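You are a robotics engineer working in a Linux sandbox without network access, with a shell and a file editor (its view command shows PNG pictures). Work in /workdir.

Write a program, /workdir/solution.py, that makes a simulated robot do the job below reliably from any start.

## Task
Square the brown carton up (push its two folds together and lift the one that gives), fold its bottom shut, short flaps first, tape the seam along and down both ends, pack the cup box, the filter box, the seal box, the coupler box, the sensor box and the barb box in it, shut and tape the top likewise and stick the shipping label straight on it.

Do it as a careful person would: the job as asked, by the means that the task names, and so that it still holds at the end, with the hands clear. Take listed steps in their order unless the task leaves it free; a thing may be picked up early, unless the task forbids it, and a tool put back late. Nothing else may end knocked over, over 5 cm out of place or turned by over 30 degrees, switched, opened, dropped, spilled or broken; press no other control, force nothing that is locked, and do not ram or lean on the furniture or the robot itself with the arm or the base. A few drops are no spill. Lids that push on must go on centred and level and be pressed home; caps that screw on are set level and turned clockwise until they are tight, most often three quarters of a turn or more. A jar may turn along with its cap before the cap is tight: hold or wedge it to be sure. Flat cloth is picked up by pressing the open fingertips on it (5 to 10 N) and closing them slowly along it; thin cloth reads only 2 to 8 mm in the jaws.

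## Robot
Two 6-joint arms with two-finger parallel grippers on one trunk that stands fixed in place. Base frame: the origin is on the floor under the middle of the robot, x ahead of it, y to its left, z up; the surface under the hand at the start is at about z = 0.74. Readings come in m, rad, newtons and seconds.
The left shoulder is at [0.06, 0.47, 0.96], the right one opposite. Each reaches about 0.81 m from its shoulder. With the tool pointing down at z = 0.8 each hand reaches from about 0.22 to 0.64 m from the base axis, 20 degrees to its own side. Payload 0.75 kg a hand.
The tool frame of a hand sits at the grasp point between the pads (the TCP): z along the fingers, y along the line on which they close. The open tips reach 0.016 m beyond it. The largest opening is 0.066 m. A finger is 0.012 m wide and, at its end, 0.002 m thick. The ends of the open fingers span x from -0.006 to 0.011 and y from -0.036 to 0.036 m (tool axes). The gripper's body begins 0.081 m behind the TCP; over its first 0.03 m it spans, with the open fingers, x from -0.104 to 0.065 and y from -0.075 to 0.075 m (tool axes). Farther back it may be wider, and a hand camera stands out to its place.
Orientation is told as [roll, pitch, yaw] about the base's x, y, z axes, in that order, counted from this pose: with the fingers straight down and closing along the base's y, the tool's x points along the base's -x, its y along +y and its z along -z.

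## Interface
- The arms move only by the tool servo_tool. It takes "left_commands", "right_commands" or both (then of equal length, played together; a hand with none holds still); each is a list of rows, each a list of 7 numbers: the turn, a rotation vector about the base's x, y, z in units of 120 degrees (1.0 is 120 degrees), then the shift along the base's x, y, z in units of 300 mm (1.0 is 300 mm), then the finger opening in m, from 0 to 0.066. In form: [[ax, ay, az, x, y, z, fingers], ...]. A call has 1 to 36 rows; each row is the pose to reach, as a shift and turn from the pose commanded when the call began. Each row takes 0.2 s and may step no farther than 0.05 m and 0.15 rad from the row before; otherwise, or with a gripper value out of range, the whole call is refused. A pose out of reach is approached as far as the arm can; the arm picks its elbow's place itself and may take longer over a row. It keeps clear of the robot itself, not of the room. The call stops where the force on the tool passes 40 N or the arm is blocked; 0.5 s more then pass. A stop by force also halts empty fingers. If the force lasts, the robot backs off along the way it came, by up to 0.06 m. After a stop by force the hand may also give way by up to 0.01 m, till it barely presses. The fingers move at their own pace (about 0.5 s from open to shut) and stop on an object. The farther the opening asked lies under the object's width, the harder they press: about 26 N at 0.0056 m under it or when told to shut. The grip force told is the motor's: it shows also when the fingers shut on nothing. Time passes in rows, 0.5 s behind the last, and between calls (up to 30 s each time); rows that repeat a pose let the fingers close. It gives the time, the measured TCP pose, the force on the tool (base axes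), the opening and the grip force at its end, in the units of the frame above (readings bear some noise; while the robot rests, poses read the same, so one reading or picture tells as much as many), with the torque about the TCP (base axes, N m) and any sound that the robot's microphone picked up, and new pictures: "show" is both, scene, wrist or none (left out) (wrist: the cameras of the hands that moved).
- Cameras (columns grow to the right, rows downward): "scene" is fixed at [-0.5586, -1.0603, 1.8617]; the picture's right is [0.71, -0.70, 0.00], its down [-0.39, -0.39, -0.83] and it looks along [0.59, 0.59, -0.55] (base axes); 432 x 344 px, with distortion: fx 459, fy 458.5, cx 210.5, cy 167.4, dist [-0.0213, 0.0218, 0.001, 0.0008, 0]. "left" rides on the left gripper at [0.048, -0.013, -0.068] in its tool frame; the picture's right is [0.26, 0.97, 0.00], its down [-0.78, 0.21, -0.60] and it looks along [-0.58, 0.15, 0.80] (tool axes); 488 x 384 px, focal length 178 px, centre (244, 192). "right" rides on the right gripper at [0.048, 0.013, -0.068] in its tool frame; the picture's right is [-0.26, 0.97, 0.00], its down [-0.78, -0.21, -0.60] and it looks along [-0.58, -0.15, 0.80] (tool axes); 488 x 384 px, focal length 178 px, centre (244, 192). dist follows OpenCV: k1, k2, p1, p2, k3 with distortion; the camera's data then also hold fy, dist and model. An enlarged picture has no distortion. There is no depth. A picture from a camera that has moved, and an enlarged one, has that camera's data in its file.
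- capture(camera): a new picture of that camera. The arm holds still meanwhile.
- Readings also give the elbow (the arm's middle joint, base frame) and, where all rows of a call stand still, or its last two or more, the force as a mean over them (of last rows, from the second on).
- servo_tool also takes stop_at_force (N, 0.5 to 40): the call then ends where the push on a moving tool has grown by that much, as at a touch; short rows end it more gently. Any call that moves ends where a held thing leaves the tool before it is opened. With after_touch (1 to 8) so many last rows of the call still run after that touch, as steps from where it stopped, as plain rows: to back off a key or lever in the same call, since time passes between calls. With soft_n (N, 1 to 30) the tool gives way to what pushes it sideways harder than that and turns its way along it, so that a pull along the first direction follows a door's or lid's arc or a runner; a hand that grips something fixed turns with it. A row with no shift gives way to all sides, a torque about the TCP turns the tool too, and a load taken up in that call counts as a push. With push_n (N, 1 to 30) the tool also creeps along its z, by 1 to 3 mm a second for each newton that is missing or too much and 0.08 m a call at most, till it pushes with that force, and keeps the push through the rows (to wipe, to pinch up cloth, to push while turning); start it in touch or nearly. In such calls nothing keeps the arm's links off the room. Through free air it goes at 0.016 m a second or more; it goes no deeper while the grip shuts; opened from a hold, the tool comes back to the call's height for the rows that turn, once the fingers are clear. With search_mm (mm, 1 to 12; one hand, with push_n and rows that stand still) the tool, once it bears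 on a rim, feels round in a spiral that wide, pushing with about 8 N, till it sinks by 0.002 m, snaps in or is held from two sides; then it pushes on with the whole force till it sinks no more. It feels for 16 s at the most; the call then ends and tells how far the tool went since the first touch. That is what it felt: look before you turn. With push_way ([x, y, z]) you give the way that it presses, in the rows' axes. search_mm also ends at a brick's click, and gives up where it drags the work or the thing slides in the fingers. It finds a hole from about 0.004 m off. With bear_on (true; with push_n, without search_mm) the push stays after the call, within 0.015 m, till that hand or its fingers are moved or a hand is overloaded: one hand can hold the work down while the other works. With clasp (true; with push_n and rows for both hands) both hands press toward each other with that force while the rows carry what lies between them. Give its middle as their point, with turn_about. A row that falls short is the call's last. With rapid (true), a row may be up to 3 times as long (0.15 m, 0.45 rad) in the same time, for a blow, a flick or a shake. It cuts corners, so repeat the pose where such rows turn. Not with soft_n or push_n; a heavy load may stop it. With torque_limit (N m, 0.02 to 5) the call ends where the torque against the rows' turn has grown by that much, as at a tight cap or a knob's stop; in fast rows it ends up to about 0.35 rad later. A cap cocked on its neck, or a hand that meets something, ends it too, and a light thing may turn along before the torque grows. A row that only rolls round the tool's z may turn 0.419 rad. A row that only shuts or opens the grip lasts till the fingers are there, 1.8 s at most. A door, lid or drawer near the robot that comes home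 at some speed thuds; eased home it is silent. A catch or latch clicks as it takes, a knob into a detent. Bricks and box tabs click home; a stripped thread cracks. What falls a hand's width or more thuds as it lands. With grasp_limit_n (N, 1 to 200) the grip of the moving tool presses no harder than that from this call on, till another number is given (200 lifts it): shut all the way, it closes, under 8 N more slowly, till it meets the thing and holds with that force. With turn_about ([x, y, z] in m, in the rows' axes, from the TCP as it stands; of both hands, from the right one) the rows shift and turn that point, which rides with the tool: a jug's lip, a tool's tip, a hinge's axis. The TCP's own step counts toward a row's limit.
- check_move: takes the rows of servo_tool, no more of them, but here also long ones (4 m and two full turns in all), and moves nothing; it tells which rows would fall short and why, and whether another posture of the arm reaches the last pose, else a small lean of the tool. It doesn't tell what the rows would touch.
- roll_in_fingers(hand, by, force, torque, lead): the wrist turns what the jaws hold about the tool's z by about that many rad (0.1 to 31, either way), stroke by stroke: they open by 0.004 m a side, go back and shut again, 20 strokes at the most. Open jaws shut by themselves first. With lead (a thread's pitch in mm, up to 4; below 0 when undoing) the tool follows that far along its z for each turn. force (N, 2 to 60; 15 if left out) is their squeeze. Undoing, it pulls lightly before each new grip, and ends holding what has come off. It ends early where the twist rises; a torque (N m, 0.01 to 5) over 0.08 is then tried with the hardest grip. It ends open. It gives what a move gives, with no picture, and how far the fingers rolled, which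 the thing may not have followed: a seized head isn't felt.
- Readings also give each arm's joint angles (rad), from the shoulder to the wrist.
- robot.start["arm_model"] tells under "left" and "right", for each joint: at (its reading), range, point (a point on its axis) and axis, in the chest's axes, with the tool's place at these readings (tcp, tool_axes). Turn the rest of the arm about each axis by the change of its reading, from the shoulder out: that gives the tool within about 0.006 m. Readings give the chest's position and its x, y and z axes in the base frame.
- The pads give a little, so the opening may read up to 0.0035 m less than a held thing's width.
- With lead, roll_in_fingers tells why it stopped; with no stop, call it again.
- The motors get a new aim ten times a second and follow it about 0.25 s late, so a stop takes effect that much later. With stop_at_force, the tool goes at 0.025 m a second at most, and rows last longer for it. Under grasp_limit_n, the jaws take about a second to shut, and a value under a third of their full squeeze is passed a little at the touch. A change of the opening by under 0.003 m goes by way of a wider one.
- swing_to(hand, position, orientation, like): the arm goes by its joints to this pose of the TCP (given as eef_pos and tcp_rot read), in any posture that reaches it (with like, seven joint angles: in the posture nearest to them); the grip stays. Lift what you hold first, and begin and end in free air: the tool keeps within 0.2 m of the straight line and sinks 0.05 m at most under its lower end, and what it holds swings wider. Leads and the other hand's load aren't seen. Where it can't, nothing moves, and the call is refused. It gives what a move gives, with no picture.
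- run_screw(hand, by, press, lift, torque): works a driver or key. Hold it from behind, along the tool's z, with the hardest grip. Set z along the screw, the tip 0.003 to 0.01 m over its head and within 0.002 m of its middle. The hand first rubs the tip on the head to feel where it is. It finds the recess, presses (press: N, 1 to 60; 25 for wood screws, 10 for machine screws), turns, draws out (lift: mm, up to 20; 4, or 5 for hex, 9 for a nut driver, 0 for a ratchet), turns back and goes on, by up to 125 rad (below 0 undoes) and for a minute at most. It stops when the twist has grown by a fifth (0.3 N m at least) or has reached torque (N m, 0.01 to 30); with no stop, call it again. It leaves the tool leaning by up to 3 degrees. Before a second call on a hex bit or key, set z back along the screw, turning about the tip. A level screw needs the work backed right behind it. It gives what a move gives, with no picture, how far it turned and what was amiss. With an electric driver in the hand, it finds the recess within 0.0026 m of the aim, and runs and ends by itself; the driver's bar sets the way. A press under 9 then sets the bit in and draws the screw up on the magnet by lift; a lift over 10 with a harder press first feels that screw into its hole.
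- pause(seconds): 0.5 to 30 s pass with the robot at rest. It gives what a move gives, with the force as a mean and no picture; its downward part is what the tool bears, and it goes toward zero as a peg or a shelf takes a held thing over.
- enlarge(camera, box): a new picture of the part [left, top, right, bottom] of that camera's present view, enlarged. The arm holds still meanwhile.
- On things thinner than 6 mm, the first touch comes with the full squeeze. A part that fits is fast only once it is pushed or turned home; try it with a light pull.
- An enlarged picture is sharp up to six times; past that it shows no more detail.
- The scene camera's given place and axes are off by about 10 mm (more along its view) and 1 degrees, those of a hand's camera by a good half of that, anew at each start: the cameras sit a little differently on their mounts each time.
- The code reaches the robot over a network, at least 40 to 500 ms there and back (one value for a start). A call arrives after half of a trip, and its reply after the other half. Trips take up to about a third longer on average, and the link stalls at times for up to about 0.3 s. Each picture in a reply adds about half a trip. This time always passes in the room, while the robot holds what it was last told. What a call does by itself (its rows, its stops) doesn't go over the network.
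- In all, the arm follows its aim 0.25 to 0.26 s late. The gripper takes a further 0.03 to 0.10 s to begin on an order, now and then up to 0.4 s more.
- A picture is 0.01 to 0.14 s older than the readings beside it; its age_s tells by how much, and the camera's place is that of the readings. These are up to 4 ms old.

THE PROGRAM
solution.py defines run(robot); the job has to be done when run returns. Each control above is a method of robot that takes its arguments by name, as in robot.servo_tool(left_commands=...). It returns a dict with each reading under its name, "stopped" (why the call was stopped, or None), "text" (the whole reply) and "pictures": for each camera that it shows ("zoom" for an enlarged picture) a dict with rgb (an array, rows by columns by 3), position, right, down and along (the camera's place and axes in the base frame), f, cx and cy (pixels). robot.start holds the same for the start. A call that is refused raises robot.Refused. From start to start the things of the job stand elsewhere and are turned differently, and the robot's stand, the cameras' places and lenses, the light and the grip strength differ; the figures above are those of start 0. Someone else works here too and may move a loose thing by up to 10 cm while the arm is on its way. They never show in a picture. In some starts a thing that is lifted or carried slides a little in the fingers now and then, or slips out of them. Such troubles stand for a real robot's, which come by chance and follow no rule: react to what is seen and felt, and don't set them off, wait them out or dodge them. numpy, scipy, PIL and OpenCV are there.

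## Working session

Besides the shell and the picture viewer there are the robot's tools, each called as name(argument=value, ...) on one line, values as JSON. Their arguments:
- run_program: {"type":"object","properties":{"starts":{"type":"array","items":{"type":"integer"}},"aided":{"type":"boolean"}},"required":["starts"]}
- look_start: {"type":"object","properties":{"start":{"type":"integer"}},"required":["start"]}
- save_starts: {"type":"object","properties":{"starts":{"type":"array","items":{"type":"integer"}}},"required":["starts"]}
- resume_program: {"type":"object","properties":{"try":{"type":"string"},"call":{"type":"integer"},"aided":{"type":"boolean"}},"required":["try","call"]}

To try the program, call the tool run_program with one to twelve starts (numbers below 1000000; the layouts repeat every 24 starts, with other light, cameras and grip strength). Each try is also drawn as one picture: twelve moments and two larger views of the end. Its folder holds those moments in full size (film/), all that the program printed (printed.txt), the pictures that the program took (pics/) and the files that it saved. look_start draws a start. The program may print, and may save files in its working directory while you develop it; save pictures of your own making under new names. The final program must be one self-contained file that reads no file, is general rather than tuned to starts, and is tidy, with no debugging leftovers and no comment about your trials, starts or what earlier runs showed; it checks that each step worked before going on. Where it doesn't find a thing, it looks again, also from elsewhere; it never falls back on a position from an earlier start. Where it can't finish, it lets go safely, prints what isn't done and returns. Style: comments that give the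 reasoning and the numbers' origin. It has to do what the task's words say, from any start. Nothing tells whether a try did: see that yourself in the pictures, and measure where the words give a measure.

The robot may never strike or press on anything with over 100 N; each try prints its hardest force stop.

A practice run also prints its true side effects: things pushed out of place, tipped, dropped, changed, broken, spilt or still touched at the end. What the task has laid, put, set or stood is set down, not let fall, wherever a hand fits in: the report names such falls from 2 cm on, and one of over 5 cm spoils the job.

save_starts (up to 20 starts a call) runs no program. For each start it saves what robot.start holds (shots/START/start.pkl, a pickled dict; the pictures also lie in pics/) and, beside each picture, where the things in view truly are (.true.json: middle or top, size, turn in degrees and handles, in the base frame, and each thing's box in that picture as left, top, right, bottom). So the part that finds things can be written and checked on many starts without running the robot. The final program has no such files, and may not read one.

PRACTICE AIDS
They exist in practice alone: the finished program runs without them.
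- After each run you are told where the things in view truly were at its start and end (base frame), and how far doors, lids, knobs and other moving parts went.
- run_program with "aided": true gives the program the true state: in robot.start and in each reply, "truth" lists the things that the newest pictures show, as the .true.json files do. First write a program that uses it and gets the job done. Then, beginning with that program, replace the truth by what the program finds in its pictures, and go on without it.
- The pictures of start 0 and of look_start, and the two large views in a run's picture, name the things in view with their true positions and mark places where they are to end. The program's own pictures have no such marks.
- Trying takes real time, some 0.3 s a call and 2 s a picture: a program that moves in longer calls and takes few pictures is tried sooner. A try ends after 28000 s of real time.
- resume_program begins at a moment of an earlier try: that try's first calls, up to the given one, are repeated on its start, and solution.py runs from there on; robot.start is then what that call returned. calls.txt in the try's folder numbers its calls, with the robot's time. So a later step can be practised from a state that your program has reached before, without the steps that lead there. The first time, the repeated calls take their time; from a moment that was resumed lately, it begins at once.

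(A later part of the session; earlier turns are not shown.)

```bash
cd /workdir; cat src/00_head.py src/10_arm.py
```

```text
"""Squares up, tapes, packs, shuts and labels a carton with two soft-jointed arms.

Lengths are in m and forces in N. Angles are in degrees, but for joint angles (rad).
"""
import itertools
import re
from collections import namedtuple

import cv2
import numpy as np
from scipy.ndimage import binary_fill_holes
from scipy.optimize import minimize
from scipy.spatial.transform import Rotation

# ---------------------------------------------------------------- geometry

EX, EY, UP = np.eye(3)
ZERO = np.zeros(3)
DOWN = np.diag([-1.0, 1.0, -1.0])  # tool axes with the fingers straight down
TABLE = 0.74
ramp = np.interp
norm = np.linalg.norm


def cos(angle):
    return np.cos(np.radians(angle))


def sin(angle):
    return np.sin(np.radians(angle))


def unit(v):
    return np.asarray(v, float) / norm(v, axis=-1, keepdims=True)


def heading(v):
    return np.degrees(np.arctan2(v[1], v[0]))


def spin(axis, rad):
    """Rotation matrix about the coordinate axis with this index."""
    i, j = (axis + 1) % 3, (axis + 2) % 3
    R = np.eye(3)
    R[i, i] = R[j, j] = np.cos(rad)
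    R[j, i] = np.sin(rad)
    R[i, j] = -R[j, i]
    return R


def yawed(angle):
    return spin(2, np.radians(angle))


def turned(axis, angle):
    return Rotation.from_rotvec(unit(axis) * np.radians(angle)).as_matrix()


def rotvec(R):
    return Rotation.from_matrix(R).as_rotvec()


def axes(z, x=None, y=None):
    """Tool axes with the fingers along z, and x (or y) as near to the given way as can be."""
    z = unit(z)
    x = unit(np.cross(np.cross(z, x) if y is None else y, z))
    return np.column_stack([x, np.cross(z, x), z])


class Mishap(Exception):
    """A step did not have its effect."""


# ---------------------------------------------------------------- arms

# Link lengths and joint ranges from robot.start["arm_model"], without its rigid third joint.
# The upper arm is cranked by CRANK; the elbow is kept a little short of straight.
UPPER_ARM, FOREARM, HAND, CRANK = 0.3059, 0.3001, 0.1997, 0.1974
TIPS = 0.016  # from the TCP to the ends of the fingers
LOWEST = np.array([-3.0, -1.75, 0.4, -3.02, -1.79, -3.02])
HIGHEST = np.array([3.0, 1.2, 3.05, 3.02, 2.16, 3.02])
WIDE = 0.066
NARROWEST = {'tape gun': 0.012, 'box': 0.029}  # an opening under this means that the thing is gone

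# How each joint comes to rest off its command, fitted to joint readings: sag per N m of the
# arm's own weight, give per N m of outer load, and a dead band from friction that grows with load.
SAG = np.array([0, 2.8, 3.4, 15, 10, 15]) * 1e-3
GIVE = np.array([15, 5.5, 5.5, 15, 10, 45]) * 1e-3
FRICTION = np.array([4.9, 3.5, 4.5, 2.5, 2.5, 5]) * 1e-3
FRICTION_PER_NM = np.array([0, 1.1, 1, 1, 1, 0]) * 1e-3

# Outermost points of the hand, in tool axes from the fingertips: tips, rail, mounts and wrist.
HULL = np.array([[0, .036, 0], [0, -.036, 0], [.03, .075, -.097], [.03, -.075, -.097],
                 [-.03, .075, -.097], [-.03, -.075, -.097], [-.105, 0, -.112], [.068, 0, -.09],
                 [.05, 0, -.216], [-.05, 0, -.216], [0, .05, -.216], [0, -.05, -.216]])

# What a hand is to do: the middle of its fingertips, its axes, its opening, the force it exerts.
Pose = namedtuple('Pose', 'p R gap push', defaults=[ZERO])
# The same with joint angles in place of p and R.
Posture = namedtuple('Posture', 'q gap push', defaults=[ZERO])


def shifted(pose, by, **changes):
    return pose._replace(p=pose.p + by, **changes)


def backed(pose, by, **changes):
    """The pose drawn back along the fingers, and pushing no more."""
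    return shifted(pose, -by * pose.R[:, 2], push=ZERO, **changes)


def between(a, b, t):
    R = Rotation.from_rotvec(t * rotvec(b.R @ a.R.T)).as_matrix() @ a.R
    return Pose(a.p + t * (b.p - a.p), R, b.gap, a.push + t * (b.push - a.push))


class Arm:
    """Kinematics and state of one arm. Joint angles are true ones: reading plus offset."""

    def __init__(self, name):
        self.name = name
        self.side = 1 if name == 'left' else -1
        self.shoulder = np.array([0.06, 0.47 * self.side, 0.96])
        self.offset = np.zeros(6)      # of the joints' zeros
        self.mount = np.zeros(6)       # shift and turn of the camera from its given place
        self.grey = np.full(3, 145.0)  # how that camera renders the grey table
        self.point = ZERO              # where the hand or its tool touches, from the fingertips
        self.holds = self.spot = None  # what it holds, and the array that tells where to look for that
        self.load = (0.0, ZERO)        # weight and middle of what it holds
        self.hull = HULL
        self.slack = np.zeros(6)       # the side of its dead band on which each joint rests
        self.posture = self.pose = self.command = None
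        self.reading = self.gap = self.squeeze = None

    def unload(self):
        self.holds, self.point, self.load, self.hull = None, ZERO, (0.0, ZERO), HULL

    def chain(self, q):
        """Fingertips, tool axes, and a point on and the direction of each joint's axis."""
        mirror = -self.side
        waist = spin(2, mirror * q[0])
        elbow = self.shoulder + UPPER_ARM * waist @ spin(1, q[1] + CRANK)[:, 2]
        fore = waist @ spin(1, q[1] + q[2] - np.pi / 2) @ spin(0, mirror * q[3])
        wrist = elbow + FOREARM * fore[:, 0]
        R = fore @ spin(1, q[4] + np.pi / 2) @ spin(2, mirror * q[5])
        points = np.array([self.shoulder, self.shoulder, elbow, wrist, wrist, wrist])
        ways = np.array([mirror * UP, waist[:, 1], waist[:, 1],
                         mirror * fore[:, 0], fore[:, 1], mirror * R[:, 2]])
        return wrist + (HAND + TIPS) * R[:, 2], R, points, ways

    def now(self):
        """Where the hand has truly got to."""
        return Pose(*self.chain(self.reading + self.offset)[:2], self.gap)

    def solve(self, pose, bend=1):
        """Joint angles for a pose, with the wrist bent this way (1 or -1)."""
        mirror = -self.side
        w = pose.p - (HAND + TIPS) * pose.R[:, 2] - self.shoulder
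        reach = min(norm(w), UPPER_ARM + FOREARM - 0.002)
        waist = np.arctan2(w[1], w[0])
        lean = np.arctan2(norm(w[:2]), w[2]) - np.arccos(
            (UPPER_ARM ** 2 + reach ** 2 - FOREARM ** 2) / (2 * UPPER_ARM * reach))
        elbow = np.arccos((reach ** 2 - UPPER_ARM ** 2 - FOREARM ** 2) / (2 * UPPER_ARM * FOREARM))
        W = (spin(2, waist) @ spin(1, lean + elbow - np.pi / 2)).T @ pose.R @ spin(1, -np.pi / 2)
        q = [mirror * waist, lean - CRANK, elbow + CRANK,
             mirror * np.arctan2(bend * W[1, 0], -bend * W[2, 0]),
             bend * np.arccos(np.clip(W[0, 0], -1, 1)),
             mirror * np.arctan2(bend * W[0, 1], bend * W[0, 2])]
        return self.follow(pose, np.clip((q - self.offset + np.pi) % (2 * np.pi) - np.pi, LOWEST, HIGHEST) + self.offset)

    def follow(self, pose, last):
        """Joint angles for a pose, near the last ones.

        The point that touches counts most (1 mm as much as 3 degrees), so at the end of the reach
        the tool leans instead of falling short. Weak pulls toward the last angles and toward an
        unrolled forearm keep a nearly straight wrist from whirling round.
        """
        q, goal = last, pose.p + pose.R @ self.point
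        lowest, highest = LOWEST + self.offset, HIGHEST + self.offset
        for _ in range(30):
            p, R, points, ways = self.chain(q)
            p = p + R @ self.point
            error = np.r_[goal - p, 0.02 * rotvec(pose.R @ R.T), 0.0015 * (last - q), -0.0008 * q[3]]
            slope = np.vstack([np.cross(ways, p - points).T, 0.02 * ways.T, 0.0015 * np.eye(6),
                               0.0008 * np.eye(6)[3]])
            step = np.linalg.lstsq(slope, error, rcond=None)[0]
            free = ~((q <= lowest) & (step < 0) | (q >= highest) & (step > 0))
            if not free.all():
                step = np.linalg.lstsq(slope * free, error, rcond=None)[0]
            q = np.clip(q + step / max(1, abs(step).max() / 0.2), lowest, highest)
            if abs(step).max() < 2e-3:
                break
        return q

    def rehearse(self, poses, bend):
        """The first joint angles for a run of poses, and how badly the arm would follow the run."""
        first = q = self.solve(poses[0], bend)
        worst = 0.0
        for a, b in zip(poses[:1] + poses, poses):
            parts = 1 + int(max(norm(b.p - a.p) / 0.05, norm(rotvec(b.R @ a.R.T)) / 0.25))
            for i in range(parts):
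                pose = between(a, b, (i + 1) / parts)
                q = self.follow(pose, q)
                p, R = self.chain(q)[:2]
                worst = max(worst, norm(p - pose.p) * 10 + norm(rotvec(R @ pose.R.T))
                            + 0.1 * max(0, 0.3 - abs(q[4])))
        return first, worst + 0.002 * abs(first - self.posture.q).sum()

    def entry(self, poses):
        """The posture from which a run of poses is followed best."""
        q, _ = min((self.rehearse(poses, bend) for bend in (1, -1)), key=lambda trial: trial[1])
        return Posture(q, poses[0].gap)

    def raised(self, q, floor):
        """The posture leaned back at the shoulder till the whole hand is above this height."""
        q = q.copy()
        for _ in range(20):
            p, R = self.chain(q)[:2]
            missing = floor - p[2] - (self.hull @ R[2]).min()
            if missing < 0.001:
                break
            q[1] -= missing / 0.7
        return q

    def aim(self, posture, moved):
        """The TCP pose to command so that the soft joints come to rest in this posture."""
        p, R, points, ways = self.chain(posture.q)
        shoulder, _, elbow, wrist = points[:4]

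        def torque(at, force):
            return np.cross(ways, at - points) @ force

        # Weights of the upper arm, the forearm and the hand, on the joints that bear them.
        own = (torque(shoulder + 0.68 * (elbow - shoulder), -7.75 * UP) * [1, 1, 0, 0, 0, 0]
               + torque(elbow + 0.6 * (wrist - elbow), -7.16 * UP) * [1, 1, 1, 0, 0, 0]
               + torque(wrist + R @ [-0.005, 0, 0.09], -6.87 * UP))
        outer = torque(p + R @ self.point, posture.push) + torque(p + R @ self.load[1], self.load[0] * UP)
        self.slack = np.clip(self.slack + moved / 0.002, -1, 1)
        lead = GIVE * outer - SAG * own + self.slack * (FRICTION + FRICTION_PER_NM * abs(own - outer))
        return backed(Pose(*self.chain(posture.q - self.offset + lead)[:2], posture.gap), TIPS)

    def adopt(self, posture):
        self.posture = posture
        self.pose = Pose(*self.chain(posture.q)[:2], posture.gap, posture.push)


class Rig:
    """Moves the two arms, singly or in step."""

    def __init__(self, robot):
        self.robot = robot
        self.arms = self.left, self.right = Arm('left'), Arm('right')
        self.heard = ''
        self.note(robot.start)
        for arm in self.arms:
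            arm.adopt(Posture(arm.reading, WIDE))
            arm.command = backed(arm.pose, TIPS)

    def note(self, reply):
        for arm in self.arms:
            arm.reading = np.delete(reply[arm.name + '_joint angles'], 2)
            arm.gap = reply[arm.name + '_finger_gap']
            arm.squeeze = reply[arm.name + '_grasp_force']
        self.heard += ''.join(line for line in reply['text'].splitlines() if 'heard' in line)
        return reply

    def anchor(self, arm):
        """Rows count from the commanded pose, which no reading tells; a swing makes it known."""
        command = arm.aim(arm.posture, 0.0)
        try:
            self.note(self.robot.swing_to(
                hand=arm.name, position=command.p.tolist(),
                orientation=Rotation.from_matrix(command.R @ DOWN).as_euler('xyz').tolist(),
                like=np.insert(arm.posture.q - arm.offset, 2, 0).tolist()))
        except self.robot.Refused as refusal:
            self.give_up([arm], refusal)
        arm.command = command

    def play(self, tracks, rest=0):
        """Plays equally long lists of postures, with more in between where they lie far apart."""
        rows = []
        for goals in zip(*tracks.values()):
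            parts = 1
            for arm, goal in zip(tracks, goals):
                (p0, R0), (p1, R1) = arm.chain(arm.posture.q)[:2], arm.chain(goal.q)[:2]
                parts = max(parts, int(np.ceil(max(
                    norm(p1 - p0) / 0.034 + norm(goal.push - arm.posture.push) / 3,
                    norm(rotvec(R1 @ R0.T)) / 0.115, abs(goal.q - arm.posture.q).max() / 0.14))))
            for share in np.arange(1, parts + 1) / parts:
                rows.append([])
                for arm, goal in zip(tracks, goals):
                    q, _, push = (a + share * (b - a) for a, b in zip(arm.posture, goal))
                    rows[-1].append(arm.aim(Posture(q, goal.gap, push), (goal.q - arm.posture.q) / parts))
            for arm, goal in zip(tracks, goals):
                arm.adopt(goal)
        rows += rows[-1:] * rest
        while rows:
            rows = self.send(list(tracks), rows)
        if any(abs(arm.reading + arm.offset - arm.posture.q).max() > 0.7 for arm in tracks):
            self.give_up(tracks, 'an arm has taken another posture than meant')

    def give_up(self, arms, reason):
        for arm in arms:
            arm.adopt(Posture(arm.reading + arm.offset, arm.command.gap))
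        raise Mishap(reason)

    def send(self, arms, rows):
        """Sends as many rows as one call takes, in steps that it allows. Returns those left."""
        sent, last = [], [arm.command for arm in arms]
        while rows and len(sent) < 36:
            parts = np.ceil(max(max(norm(b.p - a.p) / 0.048, norm(rotvec(b.R @ a.R.T)) / 0.145)
                                for a, b in zip(last, rows[0])))
            last = rows.pop(0) if parts <= 1 else [between(a, b, 1 / parts) for a, b in zip(last, rows[0])]
            sent.append(last)
        idle = {arm: arm.reading for arm in self.arms if arm not in arms}
        reply = self.note(self.robot.servo_tool(**{arm.name + '_commands': [
            np.r_[rotvec(pose.R @ arm.command.R.T) / np.radians(120), (pose.p - arm.command.p) / 0.3,
                  np.clip(pose.gap, 0, WIDE)].tolist() for pose in track]
            for arm, track in zip(arms, zip(*sent))}))
        stopped = reply['stopped'] or 'out of reach' in reply['text'] and 'a pose was out of reach'
        for arm, pose in zip(arms, last):
            arm.command = arm.aim(Posture(arm.reading + arm.offset, pose.gap), 0.0) if stopped else pose
        if reply['stopped']:  # a stop makes the measured pose the commanded one, for both arms
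            for arm, reading in idle.items():
                arm.command = backed(Pose(*arm.chain(reading)[:2], arm.command.gap), TIPS)
        lost = [arm.holds for arm in self.arms if arm.holds and arm.gap < NARROWEST[arm.holds]]
        # The robot also stops when something that the fingers merely touched slides off them.
        if stopped and 'left the tool' in stopped and not lost:
            return sent[int(re.search(r'row (\d+)', stopped).group(1)) - 1:] + rows
        if stopped or lost:
            self.give_up(arms, 'the %s slipped out' % lost[0] if lost else stopped)
        return rows

    def fly(self, tracks):
        """Like play, through free air. Rows cannot steer a straight wrist, so there the arms swing."""
        while any(tracks.values()):
            bends = [min(abs(posture.q[4] - arm.offset[4]) for arm, posture in zip(tracks, row))
                     for row in zip(*([arm.posture] + track for arm, track in tracks.items()))]
            count = np.argmax(np.r_[bends, 0] < 0.12) - 1
            if count > 0:
                self.play({arm: track[:count] for arm, track in tracks.items()})
            else:
                count = 4
                for arm, track in tracks.items():
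                    arm.adopt(track[:count][-1])
                    self.anchor(arm)
            tracks = {arm: track[count:] for arm, track in tracks.items()}

    def move(self, paths, step=0.03, rest=0):
        """Moves hands in straight lines through their poses, by at most step in a row."""
        paths = {arm: [arm.pose] + ([path] if isinstance(path, Pose) else list(path))
                 for arm, path in paths.items()}
        tracks = {arm: [arm.posture] for arm in paths}
        for k in range(1, max(map(len, paths.values()))):
            legs = {arm: (path + path[-1:] * k)[k - 1:k + 1] for arm, path in paths.items()}
            parts = 1 + int(max(max(norm(b.p - a.p), 0.12 * norm(rotvec(b.R @ a.R.T)))
                                for a, b in legs.values()) / step)
            for arm, (a, b) in legs.items():
                for i in range(parts):
                    pose = between(a, b, (i + 1) / parts)
                    tracks[arm].append(Posture(arm.follow(pose, tracks[arm][-1].q), pose.gap, pose.push))
        self.play({arm: track[1:] for arm, track in tracks.items()}, rest)
        for arm, path in paths.items():
            arm.pose = path[-1]

    def grip(self, arms, gap):
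        self.move({arm: arm.pose._replace(gap=gap) for arm in arms}, rest=3)

    def travel(self, goals, floor):
        """Takes arms to postures by their joints, keeping the hands above a height on the way."""
        parts = 1 + int(max(abs(goal.q - arm.posture.q).max() for arm, goal in goals.items()) / 0.13)
        tracks = {}
        for arm, goal in goals.items():
            way = [arm.raised(q, floor) for q in np.linspace(arm.posture.q, goal.q, parts + 1)]
            tracks[arm] = [Posture(way[0], arm.posture.gap)] + [Posture(q, goal.gap) for q in way[1:]] + [goal]
        self.fly(tracks)

    def approach(self, paths, floor):
        """Travels to the first pose of each path, in the posture that suits the whole path."""
        self.travel({arm: arm.entry(path) for arm, path in paths.items()}, floor)
        for arm, path in paths.items():
            arm.pose = path[0]

    def glide(self, arm, via, path):
        """Like approach, but with the fingertips led through given points in close quarters."""
        q, goal = arm.posture.q, arm.entry(path)
        corners = np.array([arm.pose.p, *via, path[0].p])
        lengths = np.r_[0, np.cumsum(norm(np.diff(corners, axis=0), axis=1))]
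        parts = 1 + int(max(lengths[-1] / 0.018, abs(goal.q - q).max() / 0.13))
        track = []
        for share in np.arange(1, parts) / parts:
            point = [ramp(share * lengths[-1], lengths, values) for values in corners.T]
            q = arm.posture.q + share * (goal.q - arm.posture.q)
            for _ in range(5):
                p, _, points, ways = arm.chain(q)
                q[:3] += np.linalg.lstsq(np.cross(ways, p - points)[:3].T, point - p, rcond=0.05)[0]
            track.append(Posture(q, goal.gap))
        self.fly({arm: track + [goal]})
        arm.pose = path[0]

    def look(self, arms):
        return [View(arm, self.robot.capture(camera=arm.name)['pictures'][arm.name]) for arm in arms]
```

```bash
cd /workdir; cat src/20_calib.py src/30_vision.py src/40_things.py
```

```text
# ---------------------------------------------------------------- cameras

# Corners of a finger, in tool axes from its tip's inner face, with a small margin.
FINGER = np.array([[-.008, -.002, .002], [.012, -.002, .002], [-.008, .005, .002], [.012, .005, .002],
                   [-.024, -.002, -.1], [.02, -.002, -.08], [-.024, .055, -.1], [.02, .05, -.075]])

# Postures that spread every joint over its range while the poster and the table stay in sight.
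# They suit both arms, which mirror each other, and keep each hand high on its own side.
CALIBRATION = np.array([
    [.8, .2, 1.1, 0, 1.8, .8], [-.3, .3, 2, 1.5, 1.2, .4], [.7, .4, 1.4, 2.7, -.4, -1.4],
    [.6, .4, 1.7, 2.8, .3, .2], [.7, .6, .9, 2.5, -1.4, 1], [1, -.1, 2.1, 1.7, -.4, 1.2],
    [.6, .4, 1.8, -.4, -.3, 2.5], [-.3, .2, 2, -1.8, -1.1, 1.7], [.4, .4, 1.5, -2, -.9, 1.4],
    [.7, 0, 2, -.5, .2, 1.5], [1.1, -.1, 2.2, -1.7, 1, .3], [.9, .2, 2.1, -1.7, .9, -.8],
    [.2, .3, 1.6, -2, -.9, -2.4], [1.1, 0, 1.7, 2.5, -1.1, -2.7], [.3, -.1, 1.6, -.1, 1.4, .3]])
# What is to be expected of the six joint offsets (rad) and the camera's shift (m) and turn (rad).
DOUBT = np.array([.035, .012, .012, .045, .045, .045] + [.004] * 3 + [.005] * 3)


class View:
    """A picture from a hand's camera."""

    def __init__(self, arm, picture):
        self.arm, self.reading, self.rgb = arm, arm.reading, picture['rgb']
        self.f, self.centre = picture['f'], np.array([picture['cx'], picture['cy']]) - 0.5
        p, R = arm.chain(self.reading)[:2]
        self.seat = R.T @ (picture['position'] - p)
        self.seat_axes = R.T @ np.column_stack([picture[way] for way in ('right', 'down', 'along')])
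        self.locate()
        p, R = arm.now()[:2]
        self.clear = np.ones(self.rgb.shape[:2], np.uint8)  # where the fingers hide nothing
        for side in (1, -1):
            corners = self.project(p + (FINGER + [0, arm.gap / 2, 0]) * [1, side, 1] @ R.T)
            cv2.fillConvexPoly(self.clear, cv2.convexHull(corners.astype(np.int32)), 0)

    def locate(self):
        arm = self.arm
        p, R = arm.chain(self.reading + arm.offset)[:2]
        self.origin = p + R @ (self.seat + arm.mount[:3])
        self.axes = R @ Rotation.from_rotvec(arm.mount[3:]).as_matrix() @ self.seat_axes

    def project(self, points):
        seen = (points - self.origin) @ self.axes
        return self.centre + self.f * seen[..., :2] / np.maximum(seen[..., 2:], 0.004)


def features(view):
    """Rays (in camera axes) to the distinct spots of a picture, and their RootSIFT descriptors."""
    grey = cv2.cvtColor(view.rgb, cv2.COLOR_RGB2GRAY)
    grey = cv2.convertScaleAbs(grey, alpha=220 / np.percentile(grey, 98))
    spots, looks = cv2.SIFT_create(800, contrastThreshold=0.025).detectAndCompute(
        grey, cv2.erode(view.clear, np.ones((15, 15))))
    if len(spots) < 2:
        return np.tile(UP, (2, 1)), np.zeros((2, 128))
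    # SIFT doubles the picture, which shifts its spots by a quarter of a pixel.
    across = (np.array([spot.pt for spot in spots]) - 0.25 - view.centre) / view.f
    return unit(np.c_[across, np.ones(len(spots))]), np.sqrt(looks / looks.sum(1, keepdims=True))


def calibrate(arms, views):
    """Sets the joint offsets and camera mounts so that all rays to one and the same spot meet.

    The shoulders' known places and the links' lengths give the frame and the scale.
    Returns the largest doubt (rad) that is left in a joint offset.
    """
    found = [features(view) for view in views]
    matches = []
    for i, (rays, looks) in enumerate(found):
        for j, (other_rays, other_looks) in enumerate(found[:i]):
            distance = 1 - looks @ other_looks.T
            best = distance.argmin(1)
            nearest, second = np.partition(distance, 1, axis=1)[:, :2].T
            good = (nearest < 0.6 * second) & (distance.argmin(0)[best] == np.arange(len(best)))
            matches += [(i, j, rays[k], other_rays[best[k]]) for k in np.flatnonzero(good)]
    if len(matches) < 200:
        return np.inf
    i, j, rays, other_rays = map(np.array, zip(*matches))

    def misses(x):
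        for arm, values in zip(arms, x.reshape(2, 12) * DOUBT):
            arm.offset, arm.mount = values[:6], values[6:]
        for view in views:
            view.locate()
        origins, turns = np.array([v.origin for v in views]), np.array([v.axes for v in views])
        a, b = np.einsum('nij,nj->ni', turns[i], rays), np.einsum('nij,nj->ni', turns[j], other_rays)
        base = origins[i] - origins[j]
        across_a, across_b = np.cross(base, a), np.cross(base, b)
        return views[0].f * (across_a * b).sum(1) / np.sqrt((across_a ** 2 + across_b ** 2).sum(1))

    x = np.zeros(24)
    for tolerance in np.geomspace(12, 0.5, 16):  # in pixels; false matches drop out as it narrows
        miss = misses(x)
        slope = np.column_stack([misses(x + nudge) - miss for nudge in 1e-3 * np.eye(24)]) / 1e-3
        step = np.zeros(24)
        for _ in range(4):
            weight = 1 / (tolerance * (1 + ((miss + slope @ step) / tolerance) ** 2)) ** 2
            normal = slope.T * weight @ slope + np.eye(24)
            step = -np.linalg.solve(normal, slope.T * weight @ miss + x)
        x += step
    misses(x)
    return (np.sqrt(np.diag(np.linalg.inv(normal))).reshape(2, 12) * DOUBT)[:, :5].max()


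# ---------------------------------------------------------------- finding things

# Hue (degrees in the plane of red less green and green less blue), and the saturations between
# which a pixel goes from not having the colour to having it.
HUES = {'card': (49, .02, .085), 'carton': (49, .02, .085), 'red': (3, .08, .2), 'yellow': (77, .1, .2),
        'green': (170, .09, .15), 'blue': (249, .15, .22)}
BOXES = {'cup': 'green', 'filter': 'white', 'seal': 'black', 'coupler': 'blue', 'sensor': 'red',
         'barb': 'yellow'}


def grey_of(views):
    """The typical colour of what is bright and pale, mostly the table."""
    pixels = np.concatenate([view.rgb[view.clear > 0][::17] for view in views]).astype(float)
    return np.median(pixels[(pixels.min(1) > 0.7 * pixels.max(1)) & (pixels.max(1) > 80)], axis=0)


def evidence(view, colour):
    """For each pixel: how far it has the colour, times its say; and its say."""
    r, g, b = cv2.split(((view.rgb + 1.0) / view.arm.grey).astype(np.float32))
    light = (r + g + b) / 3
    chroma = (r - g + 1j * (g - b)) / (3 * light + 0.03)
    say = view.clear

    def disc(width):
        size = 1 + 2 * round(width / 2 * view.f / max(0.1, view.origin[2] - TABLE - 0.04))
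        return cv2.getStructuringElement(cv2.MORPH_ELLIPSE, (size, size))

    if colour == 'black':
        has = ramp(light, [.36, .58], [1, 0]) * ramp(abs(chroma), [.05, .11], [1, 0])
    elif colour == 'white':  # in light or shade, the table has about 0.7 of a white thing's brightness
        brightest = np.maximum(cv2.dilate(cv2.blur(light, (3, 3)), disc(0.04)), 0.8)
        has = ramp(light / brightest, [.7, .9], [0, 1]) * ramp(abs(chroma), [.04, .09], [1, 0])
    else:
        hue, faint, full = HUES[colour]
        chroma = chroma * np.exp(-1j * np.radians(hue))
        has = ramp(chroma.real, [faint, full], [0, 1]) * ramp(abs(np.angle(chroma, deg=True)), [16, 28], [1, 0])
        has = has * ramp(light, [.12, .2], [0, 1])
        if colour == 'carton':  # what the card surrounds, such as the packed boxes, belongs to it
            has[binary_fill_holes(has > 0.5) & (has <= 0.5)] = 1
        coloured = ramp(abs(chroma), [.1, .16], [0, 1]) * ramp(light, [.12, .2], [0, 1])
        # Dark grey has little say, as it may be an arm in front of the thing.
        say = say * np.maximum.reduce([has, coloured, ramp(light, [.3, .6], [.05, 1])])
    if colour in BOXES.values():  # lettering, some 10 mm high, is no hole in a thing: fill it in
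        has = cv2.morphologyEx(has, cv2.MORPH_CLOSE, disc(0.011))
    return np.dstack([has * say, say]).astype(np.float32)


def contrast(faces, views, maps):
    """How much more of a colour lies within the outline of these faces than in a rim round it."""
    sums = np.zeros((2, 2))
    for view, layers in zip(views, maps):
        outlines = [view.project(face) for face in faces]
        corners = np.concatenate(outlines)
        low = np.maximum(corners.min(0) - 6, 0).astype(int)
        high = np.clip(corners.max(0) + 7, low, layers.shape[1::-1]).astype(int)
        part = layers[low[1]:high[1], low[0]:high[0]]
        if part.size:
            inside = np.zeros(part.shape[:2], np.uint8)
            for outline in outlines:
                cv2.fillConvexPoly(inside, ((outline - low) * 16).astype(np.int32), 1, cv2.LINE_8, 4)
            rim = cv2.dilate(inside, np.ones((9, 9), np.uint8)) - inside
            for total, mask in zip(sums, (inside, rim)):
                total += np.array(cv2.mean(part, mask)[:2]) * cv2.countNonZero(mask)
    # The constants count against a place of which hardly anything is seen.
    return sums[0, 0] / (sums[0, 1] + 60) - (sums[1, 0] + 20) / (sums[1, 1] + 20)


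def find(views, colour, shape, guess, pitch, span=0):
    """Fits the outline of shape(*values) to a colour. Returns the values and their contrast.

    The best few points of a grid of this pitch, which reaches span either way, are refined.
    """
    maps = [evidence(view, colour) for view in views]
    guess, pitch = np.array(guess, float), np.array(pitch, float)

    def misfit(x):
        return -contrast(shape(*(guess + x * pitch)), views, maps)

    def refine(x, size):
        simplex = np.vstack([x, x + size * np.eye(len(x))])
        return minimize(misfit, x, method='Nelder-Mead',
                        options={'initial_simplex': simplex, 'xatol': abs(size) / 20, 'fatol': 1}).x

    counts = np.round(span / pitch).astype(int)
    grid = np.array(list(itertools.product(*(range(-n, n + 1) for n in counts))), float)
    best = min((refine(x, 0.7) for x in sorted(grid, key=misfit)[:4]), key=misfit)
    best = refine(refine(best, -0.5), 0.2)
    return guess + best * pitch, -misfit(best)


def table_edge(views):
    """The table's near edge as (x at y = 0, slope): the line with the darker floor all along it."""
    y = np.linspace(-0.5, 0.6, 56)

    def step(line):
        points = np.c_[line[0] + line[1] * y, y, np.full_like(y, TABLE)]
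        ratios = []
        for view in views:
            u, v = view.project(np.array([points - 0.008 * EX, points + 0.008 * EX])).round().astype(int).T
            seen = ((u >= 0) & (u < view.clear.shape[1]) & (v >= 0) & (v < view.clear.shape[0])).all(1)
            u, v = u[seen], v[seen]
            light = view.rgb[v, u].sum(2)[view.clear[v, u].all(1)] + 60.0
            ratios += list(np.clip(light[:, 1] / light[:, 0] - 1, -0.3, 0.3))
        return sum(ratios) / (len(ratios) + 20)

    return max(itertools.product(np.arange(0.17, 0.48, 0.005), np.arange(-0.2, 0.21, 0.02)), key=step)


def prism(outline, low, high):
    """The faces of an upright prism."""
    top, bottom = (np.c_[outline, np.full(len(outline), z)] for z in (high, low))
    return [top] + [np.array([top[i - 1], top[i], bottom[i], bottom[i - 1]]) for i in range(len(top))]


def oblong(length, width):
    return np.array([[1, 1], [-1, 1], [-1, -1], [1, -1]]) * [length / 2, width / 2]


def placed(faces, x, y, yaw):
    R = yawed(yaw)
    return [face @ R.T + [x, y, 0] for face in faces]


# ---------------------------------------------------------------- the things of the job

# The carton: half its length and width between the walls' middles, half the card's thickness,
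# and a flap's length. The short flaps hinge a little below the rim, to lie under the long ones.
HALF_LENGTH, HALF_WIDTH, SKIN, FLAP, SHORT_DROP = 0.1115, 0.0815, 0.002, 0.08, 0.0055
END = HALF_LENGTH + SKIN
UPRIGHT = TABLE + 0.096          # height of the rim when it stands on its shut bottom
UPSIDE_DOWN = UPRIGHT + 0.0805   # and when it stands on its open top flaps

BOX = np.array([0.056, 0.04, 0.035])
BOARD = TABLE + 0.008
LABEL_LENGTH, LABEL_WIDTH, FEEDER = 0.114, 0.076, TABLE + 0.075

# The tape gun, from the middle of its roller: x toward the nose, y toward the blade's side,
# z up as it lies. It is held by the front of its handle, near its centre of gravity.
ROLLER, GUN_LEVEL, GUN_WEIGHT = 0.012, TABLE + 0.029, 3.45
GUN_GRIP, GUN_MIDDLE, GUN_ROLL = np.array([[-.183, .034, -.01], [-.125, .045, 0], [-.107, .058, 0]])
GUN_HUB = np.array([-.13, .058, .0235])  # the part of it that the hand's camera sees
GUN_IN_HAND = np.diag([1.0, -1.0, -1.0])
RING = np.c_[cos(np.arange(0, 360, 10)), sin(np.arange(0, 360, 10))]
GUN_RED = (prism(oblong(0.13, 0.021) + [-0.2325, 0.034], -0.013, 0.013)
           + prism(0.037 * RING + GUN_ROLL[:2], 0, 0.0235)[:1])
GUN_HULL = np.array([[x, y, z] for x, y in ((.012, -.012), (.012, .03), (-.107, .115), (-.3, .034))
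                     for z in (-.029, .029)])


class Stand:
    """Where the carton stands.

    s runs along the seam toward the left arm, n across it away from the robot, z up from the rim.
    A flap's angle is 0 when it stands straight up and 90 when it is shut.
    """

    def __init__(self, x, y, azimuth, rim):
        self.spot, self.rim = np.array([x, y, azimuth]), rim
        self.s = yawed(azimuth)[:, 0]
        self.n = np.cross(self.s, UP)

    def way(self, s, n, z=0.0):
        return s * self.s + n * self.n + z * UP

    def at(self, s, n, z=0.0):
        return np.r_[self.spot[:2], self.rim] + self.way(s, n, z)

    def local(self, point):
        return (point - self.at(0, 0)) @ np.column_stack([self.s, self.n, UP])

    def toward(self, spot, t):
        return Stand(*(self.spot + t * (spot - self.spot)), self.rim)

    def leaning(self, to_s, to_n, x):
        """Tool axes that point down with the wrist leaning by these angles along s and n."""
        return axes(-self.way(sin(to_s) / cos(to_s), sin(to_n) / cos(to_n), 1), x)

    def on_short(self, end, angle, out, off=0.0, n=0.0):
        """A point this far out from the crease of a short flap, and off its outer side."""
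        return self.at(end * (HALF_LENGTH - out * sin(angle) + off * cos(angle)), n,
                       out * cos(angle) + off * sin(angle) - SHORT_DROP)

    def on_long(self, side, angle, out, off=0.0, s=0.0):
        return self.at(s, side * (HALF_WIDTH - out * sin(angle) + off * cos(angle)),
                       out * cos(angle) + off * sin(angle))

    def faces(self, short, long):
        faces = placed(prism(oblong(2 * END, 2 * (HALF_WIDTH + SKIN)), TABLE, self.rim), *self.spot)
        corners = ((0, 1), (0, -1), (FLAP, -1), (FLAP, 1))
        for k in (1, -1):
            faces.append(np.array([self.on_short(k, short, out, 0, i * (HALF_WIDTH - SKIN)) for out, i in corners]))
            faces.append(np.array([self.on_long(k, long, out, 0, i * HALF_LENGTH) for out, i in corners]))
        return faces


def sleeve(x, y, azimuth, shear):
    """The carton lying on its front wall, whose middle is given; the end walls rise by shear."""
    lying = Stand(x, y, azimuth, TABLE + SKIN)
    rise = 2 * HALF_WIDTH * lying.way(-cos(shear), 0, sin(shear)) + 2 * SKIN * UP
    folds = [lying.at(END, 0), lying.at(END, 0) + rise, lying.at(-END, 0) + rise, lying.at(-END, 0)]
    half = (UPSIDE_DOWN + FLAP - TABLE) / 2 * lying.n
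    return [np.array([a + half, a - half, b - half, b + half]) for a, b in zip(folds, folds[1:] + folds)]


def small_box(colour):
    """The shape of a box on the board. Of the white one only the top stands out."""
    faces = prism(oblong(*BOX[:2]), BOARD, BOARD + BOX[2])[:1 if colour == 'white' else None]
    return lambda x, y, yaw: placed(faces, x, y, yaw)


def lying_gun(x, y, yaw):
    """The gun's red parts; x and y are those of the place where it is gripped."""
    return placed([face + [-GUN_GRIP[0], -GUN_GRIP[1], GUN_LEVEL] for face in GUN_RED], x, y, yaw)


def seated_gun(forward, deeper, droop, pry):
    """The roller's place and the gun's axes in the hand.

    The hub has slid by forward and deeper, the nose has sunk by droop, and the handle has pried
    the fingers apart by turning between them.
    """
    G = turned(EY, -droop) @ GUN_IN_HAND
    roller = GUN_IN_HAND @ (GUN_HUB - GUN_GRIP) + [forward, 0, deeper] - G @ GUN_HUB
    return yawed(pry) @ roller, yawed(pry) @ G


def gun_seat(view, hand, seat):
    """Measures how the gun sits in the hand, from its hub and the end of its handle."""
    *slid, droop, pry = seat
    view.clear = np.uint8(np.indices(view.clear.shape)[0] < 0.55 * len(view.clear))

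    def held(points, *values):
        roller, G = seated_gun(*values, pry)
        return hand.p + (roller + points @ G.T) @ hand.R.T

    for _ in range(2):
        slid, quality = find([view], 'red', lambda *v: [held(face, *v, droop) for face in GUN_RED],
                             slid, [.005, .005], .015)
        # Glare can whiten the handle, so its end is the first sharp step in colour along it.
        a, b = (view.project(held(np.array([x, .032, .013]), *slid, angle)) for x, angle in ((-.22, 0), (-.296, 25)))
        line = np.clip(np.linspace(a, b, int(norm(b - a))), 0, np.array(view.clear.shape[::-1]) - 1)
        u, v = line.round().astype(int).T
        colours = cv2.blur(view.rgb.astype(float), (5, 1))[v, u]
        steps = norm(colours[2:] - colours[:-2], axis=1)
        first = np.argmax(steps >= min(20, steps.max()))
        end = v[first + 1 + steps[first:first + 5].argmax()]
        droop = min(np.arange(-30, 45, 0.25), key=lambda angle: abs(
            view.project(held(np.array([-.296, .034, .012]), *slid, angle))[1] - end))
    if quality < 0.6 or abs(droop) > 20:
        raise Mishap('the tape gun has shifted in the fingers')
    return *slid, droop, pry


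def taped(view, carton):
    """Whether the seam differs in tint from the card beside it, all along this arm's half of it."""
    side = view.arm.side
    stations = ([(side * s, SKIN) for s in np.arange(0, 0.101, 0.0125)]
                + [(side * END, z) for z in (-0.012, -0.022, -0.032)])
    points = np.array([[carton.at(s, n, z) for n in (-.01, .01, -.036, .036)] for s, z in stations])
    u, v = np.clip(view.project(points), 0, np.array(view.clear.shape[::-1]) - 1).round().astype(int).T
    tint = np.log(cv2.blur(view.rgb + 4.0, (5, 3))[v, u])
    difference = (tint[:2] - tint[2:]).mean(0).std(1)
    return (difference > 0.06).all()


def covered(view, middle, yaw):
    """Whether something hides the card where a box's top should be; glare can bleach its colour."""
    top, = placed(prism(0.8 * oblong(*BOX[:2]), 0, BOARD + BOX[2])[:1], *middle[:2], yaw)
    mask = cv2.fillConvexPoly(np.zeros_like(view.clear), view.project(top).astype(np.int32), 1) & view.clear
    return mask.any() and cv2.mean(evidence(view, 'card'), mask)[0] < 0.65


def flat_label(x, y, yaw, height=FEEDER):
    return placed(prism(oblong(LABEL_LENGTH, LABEL_WIDTH), 0, height)[:1], x, y, yaw)
```

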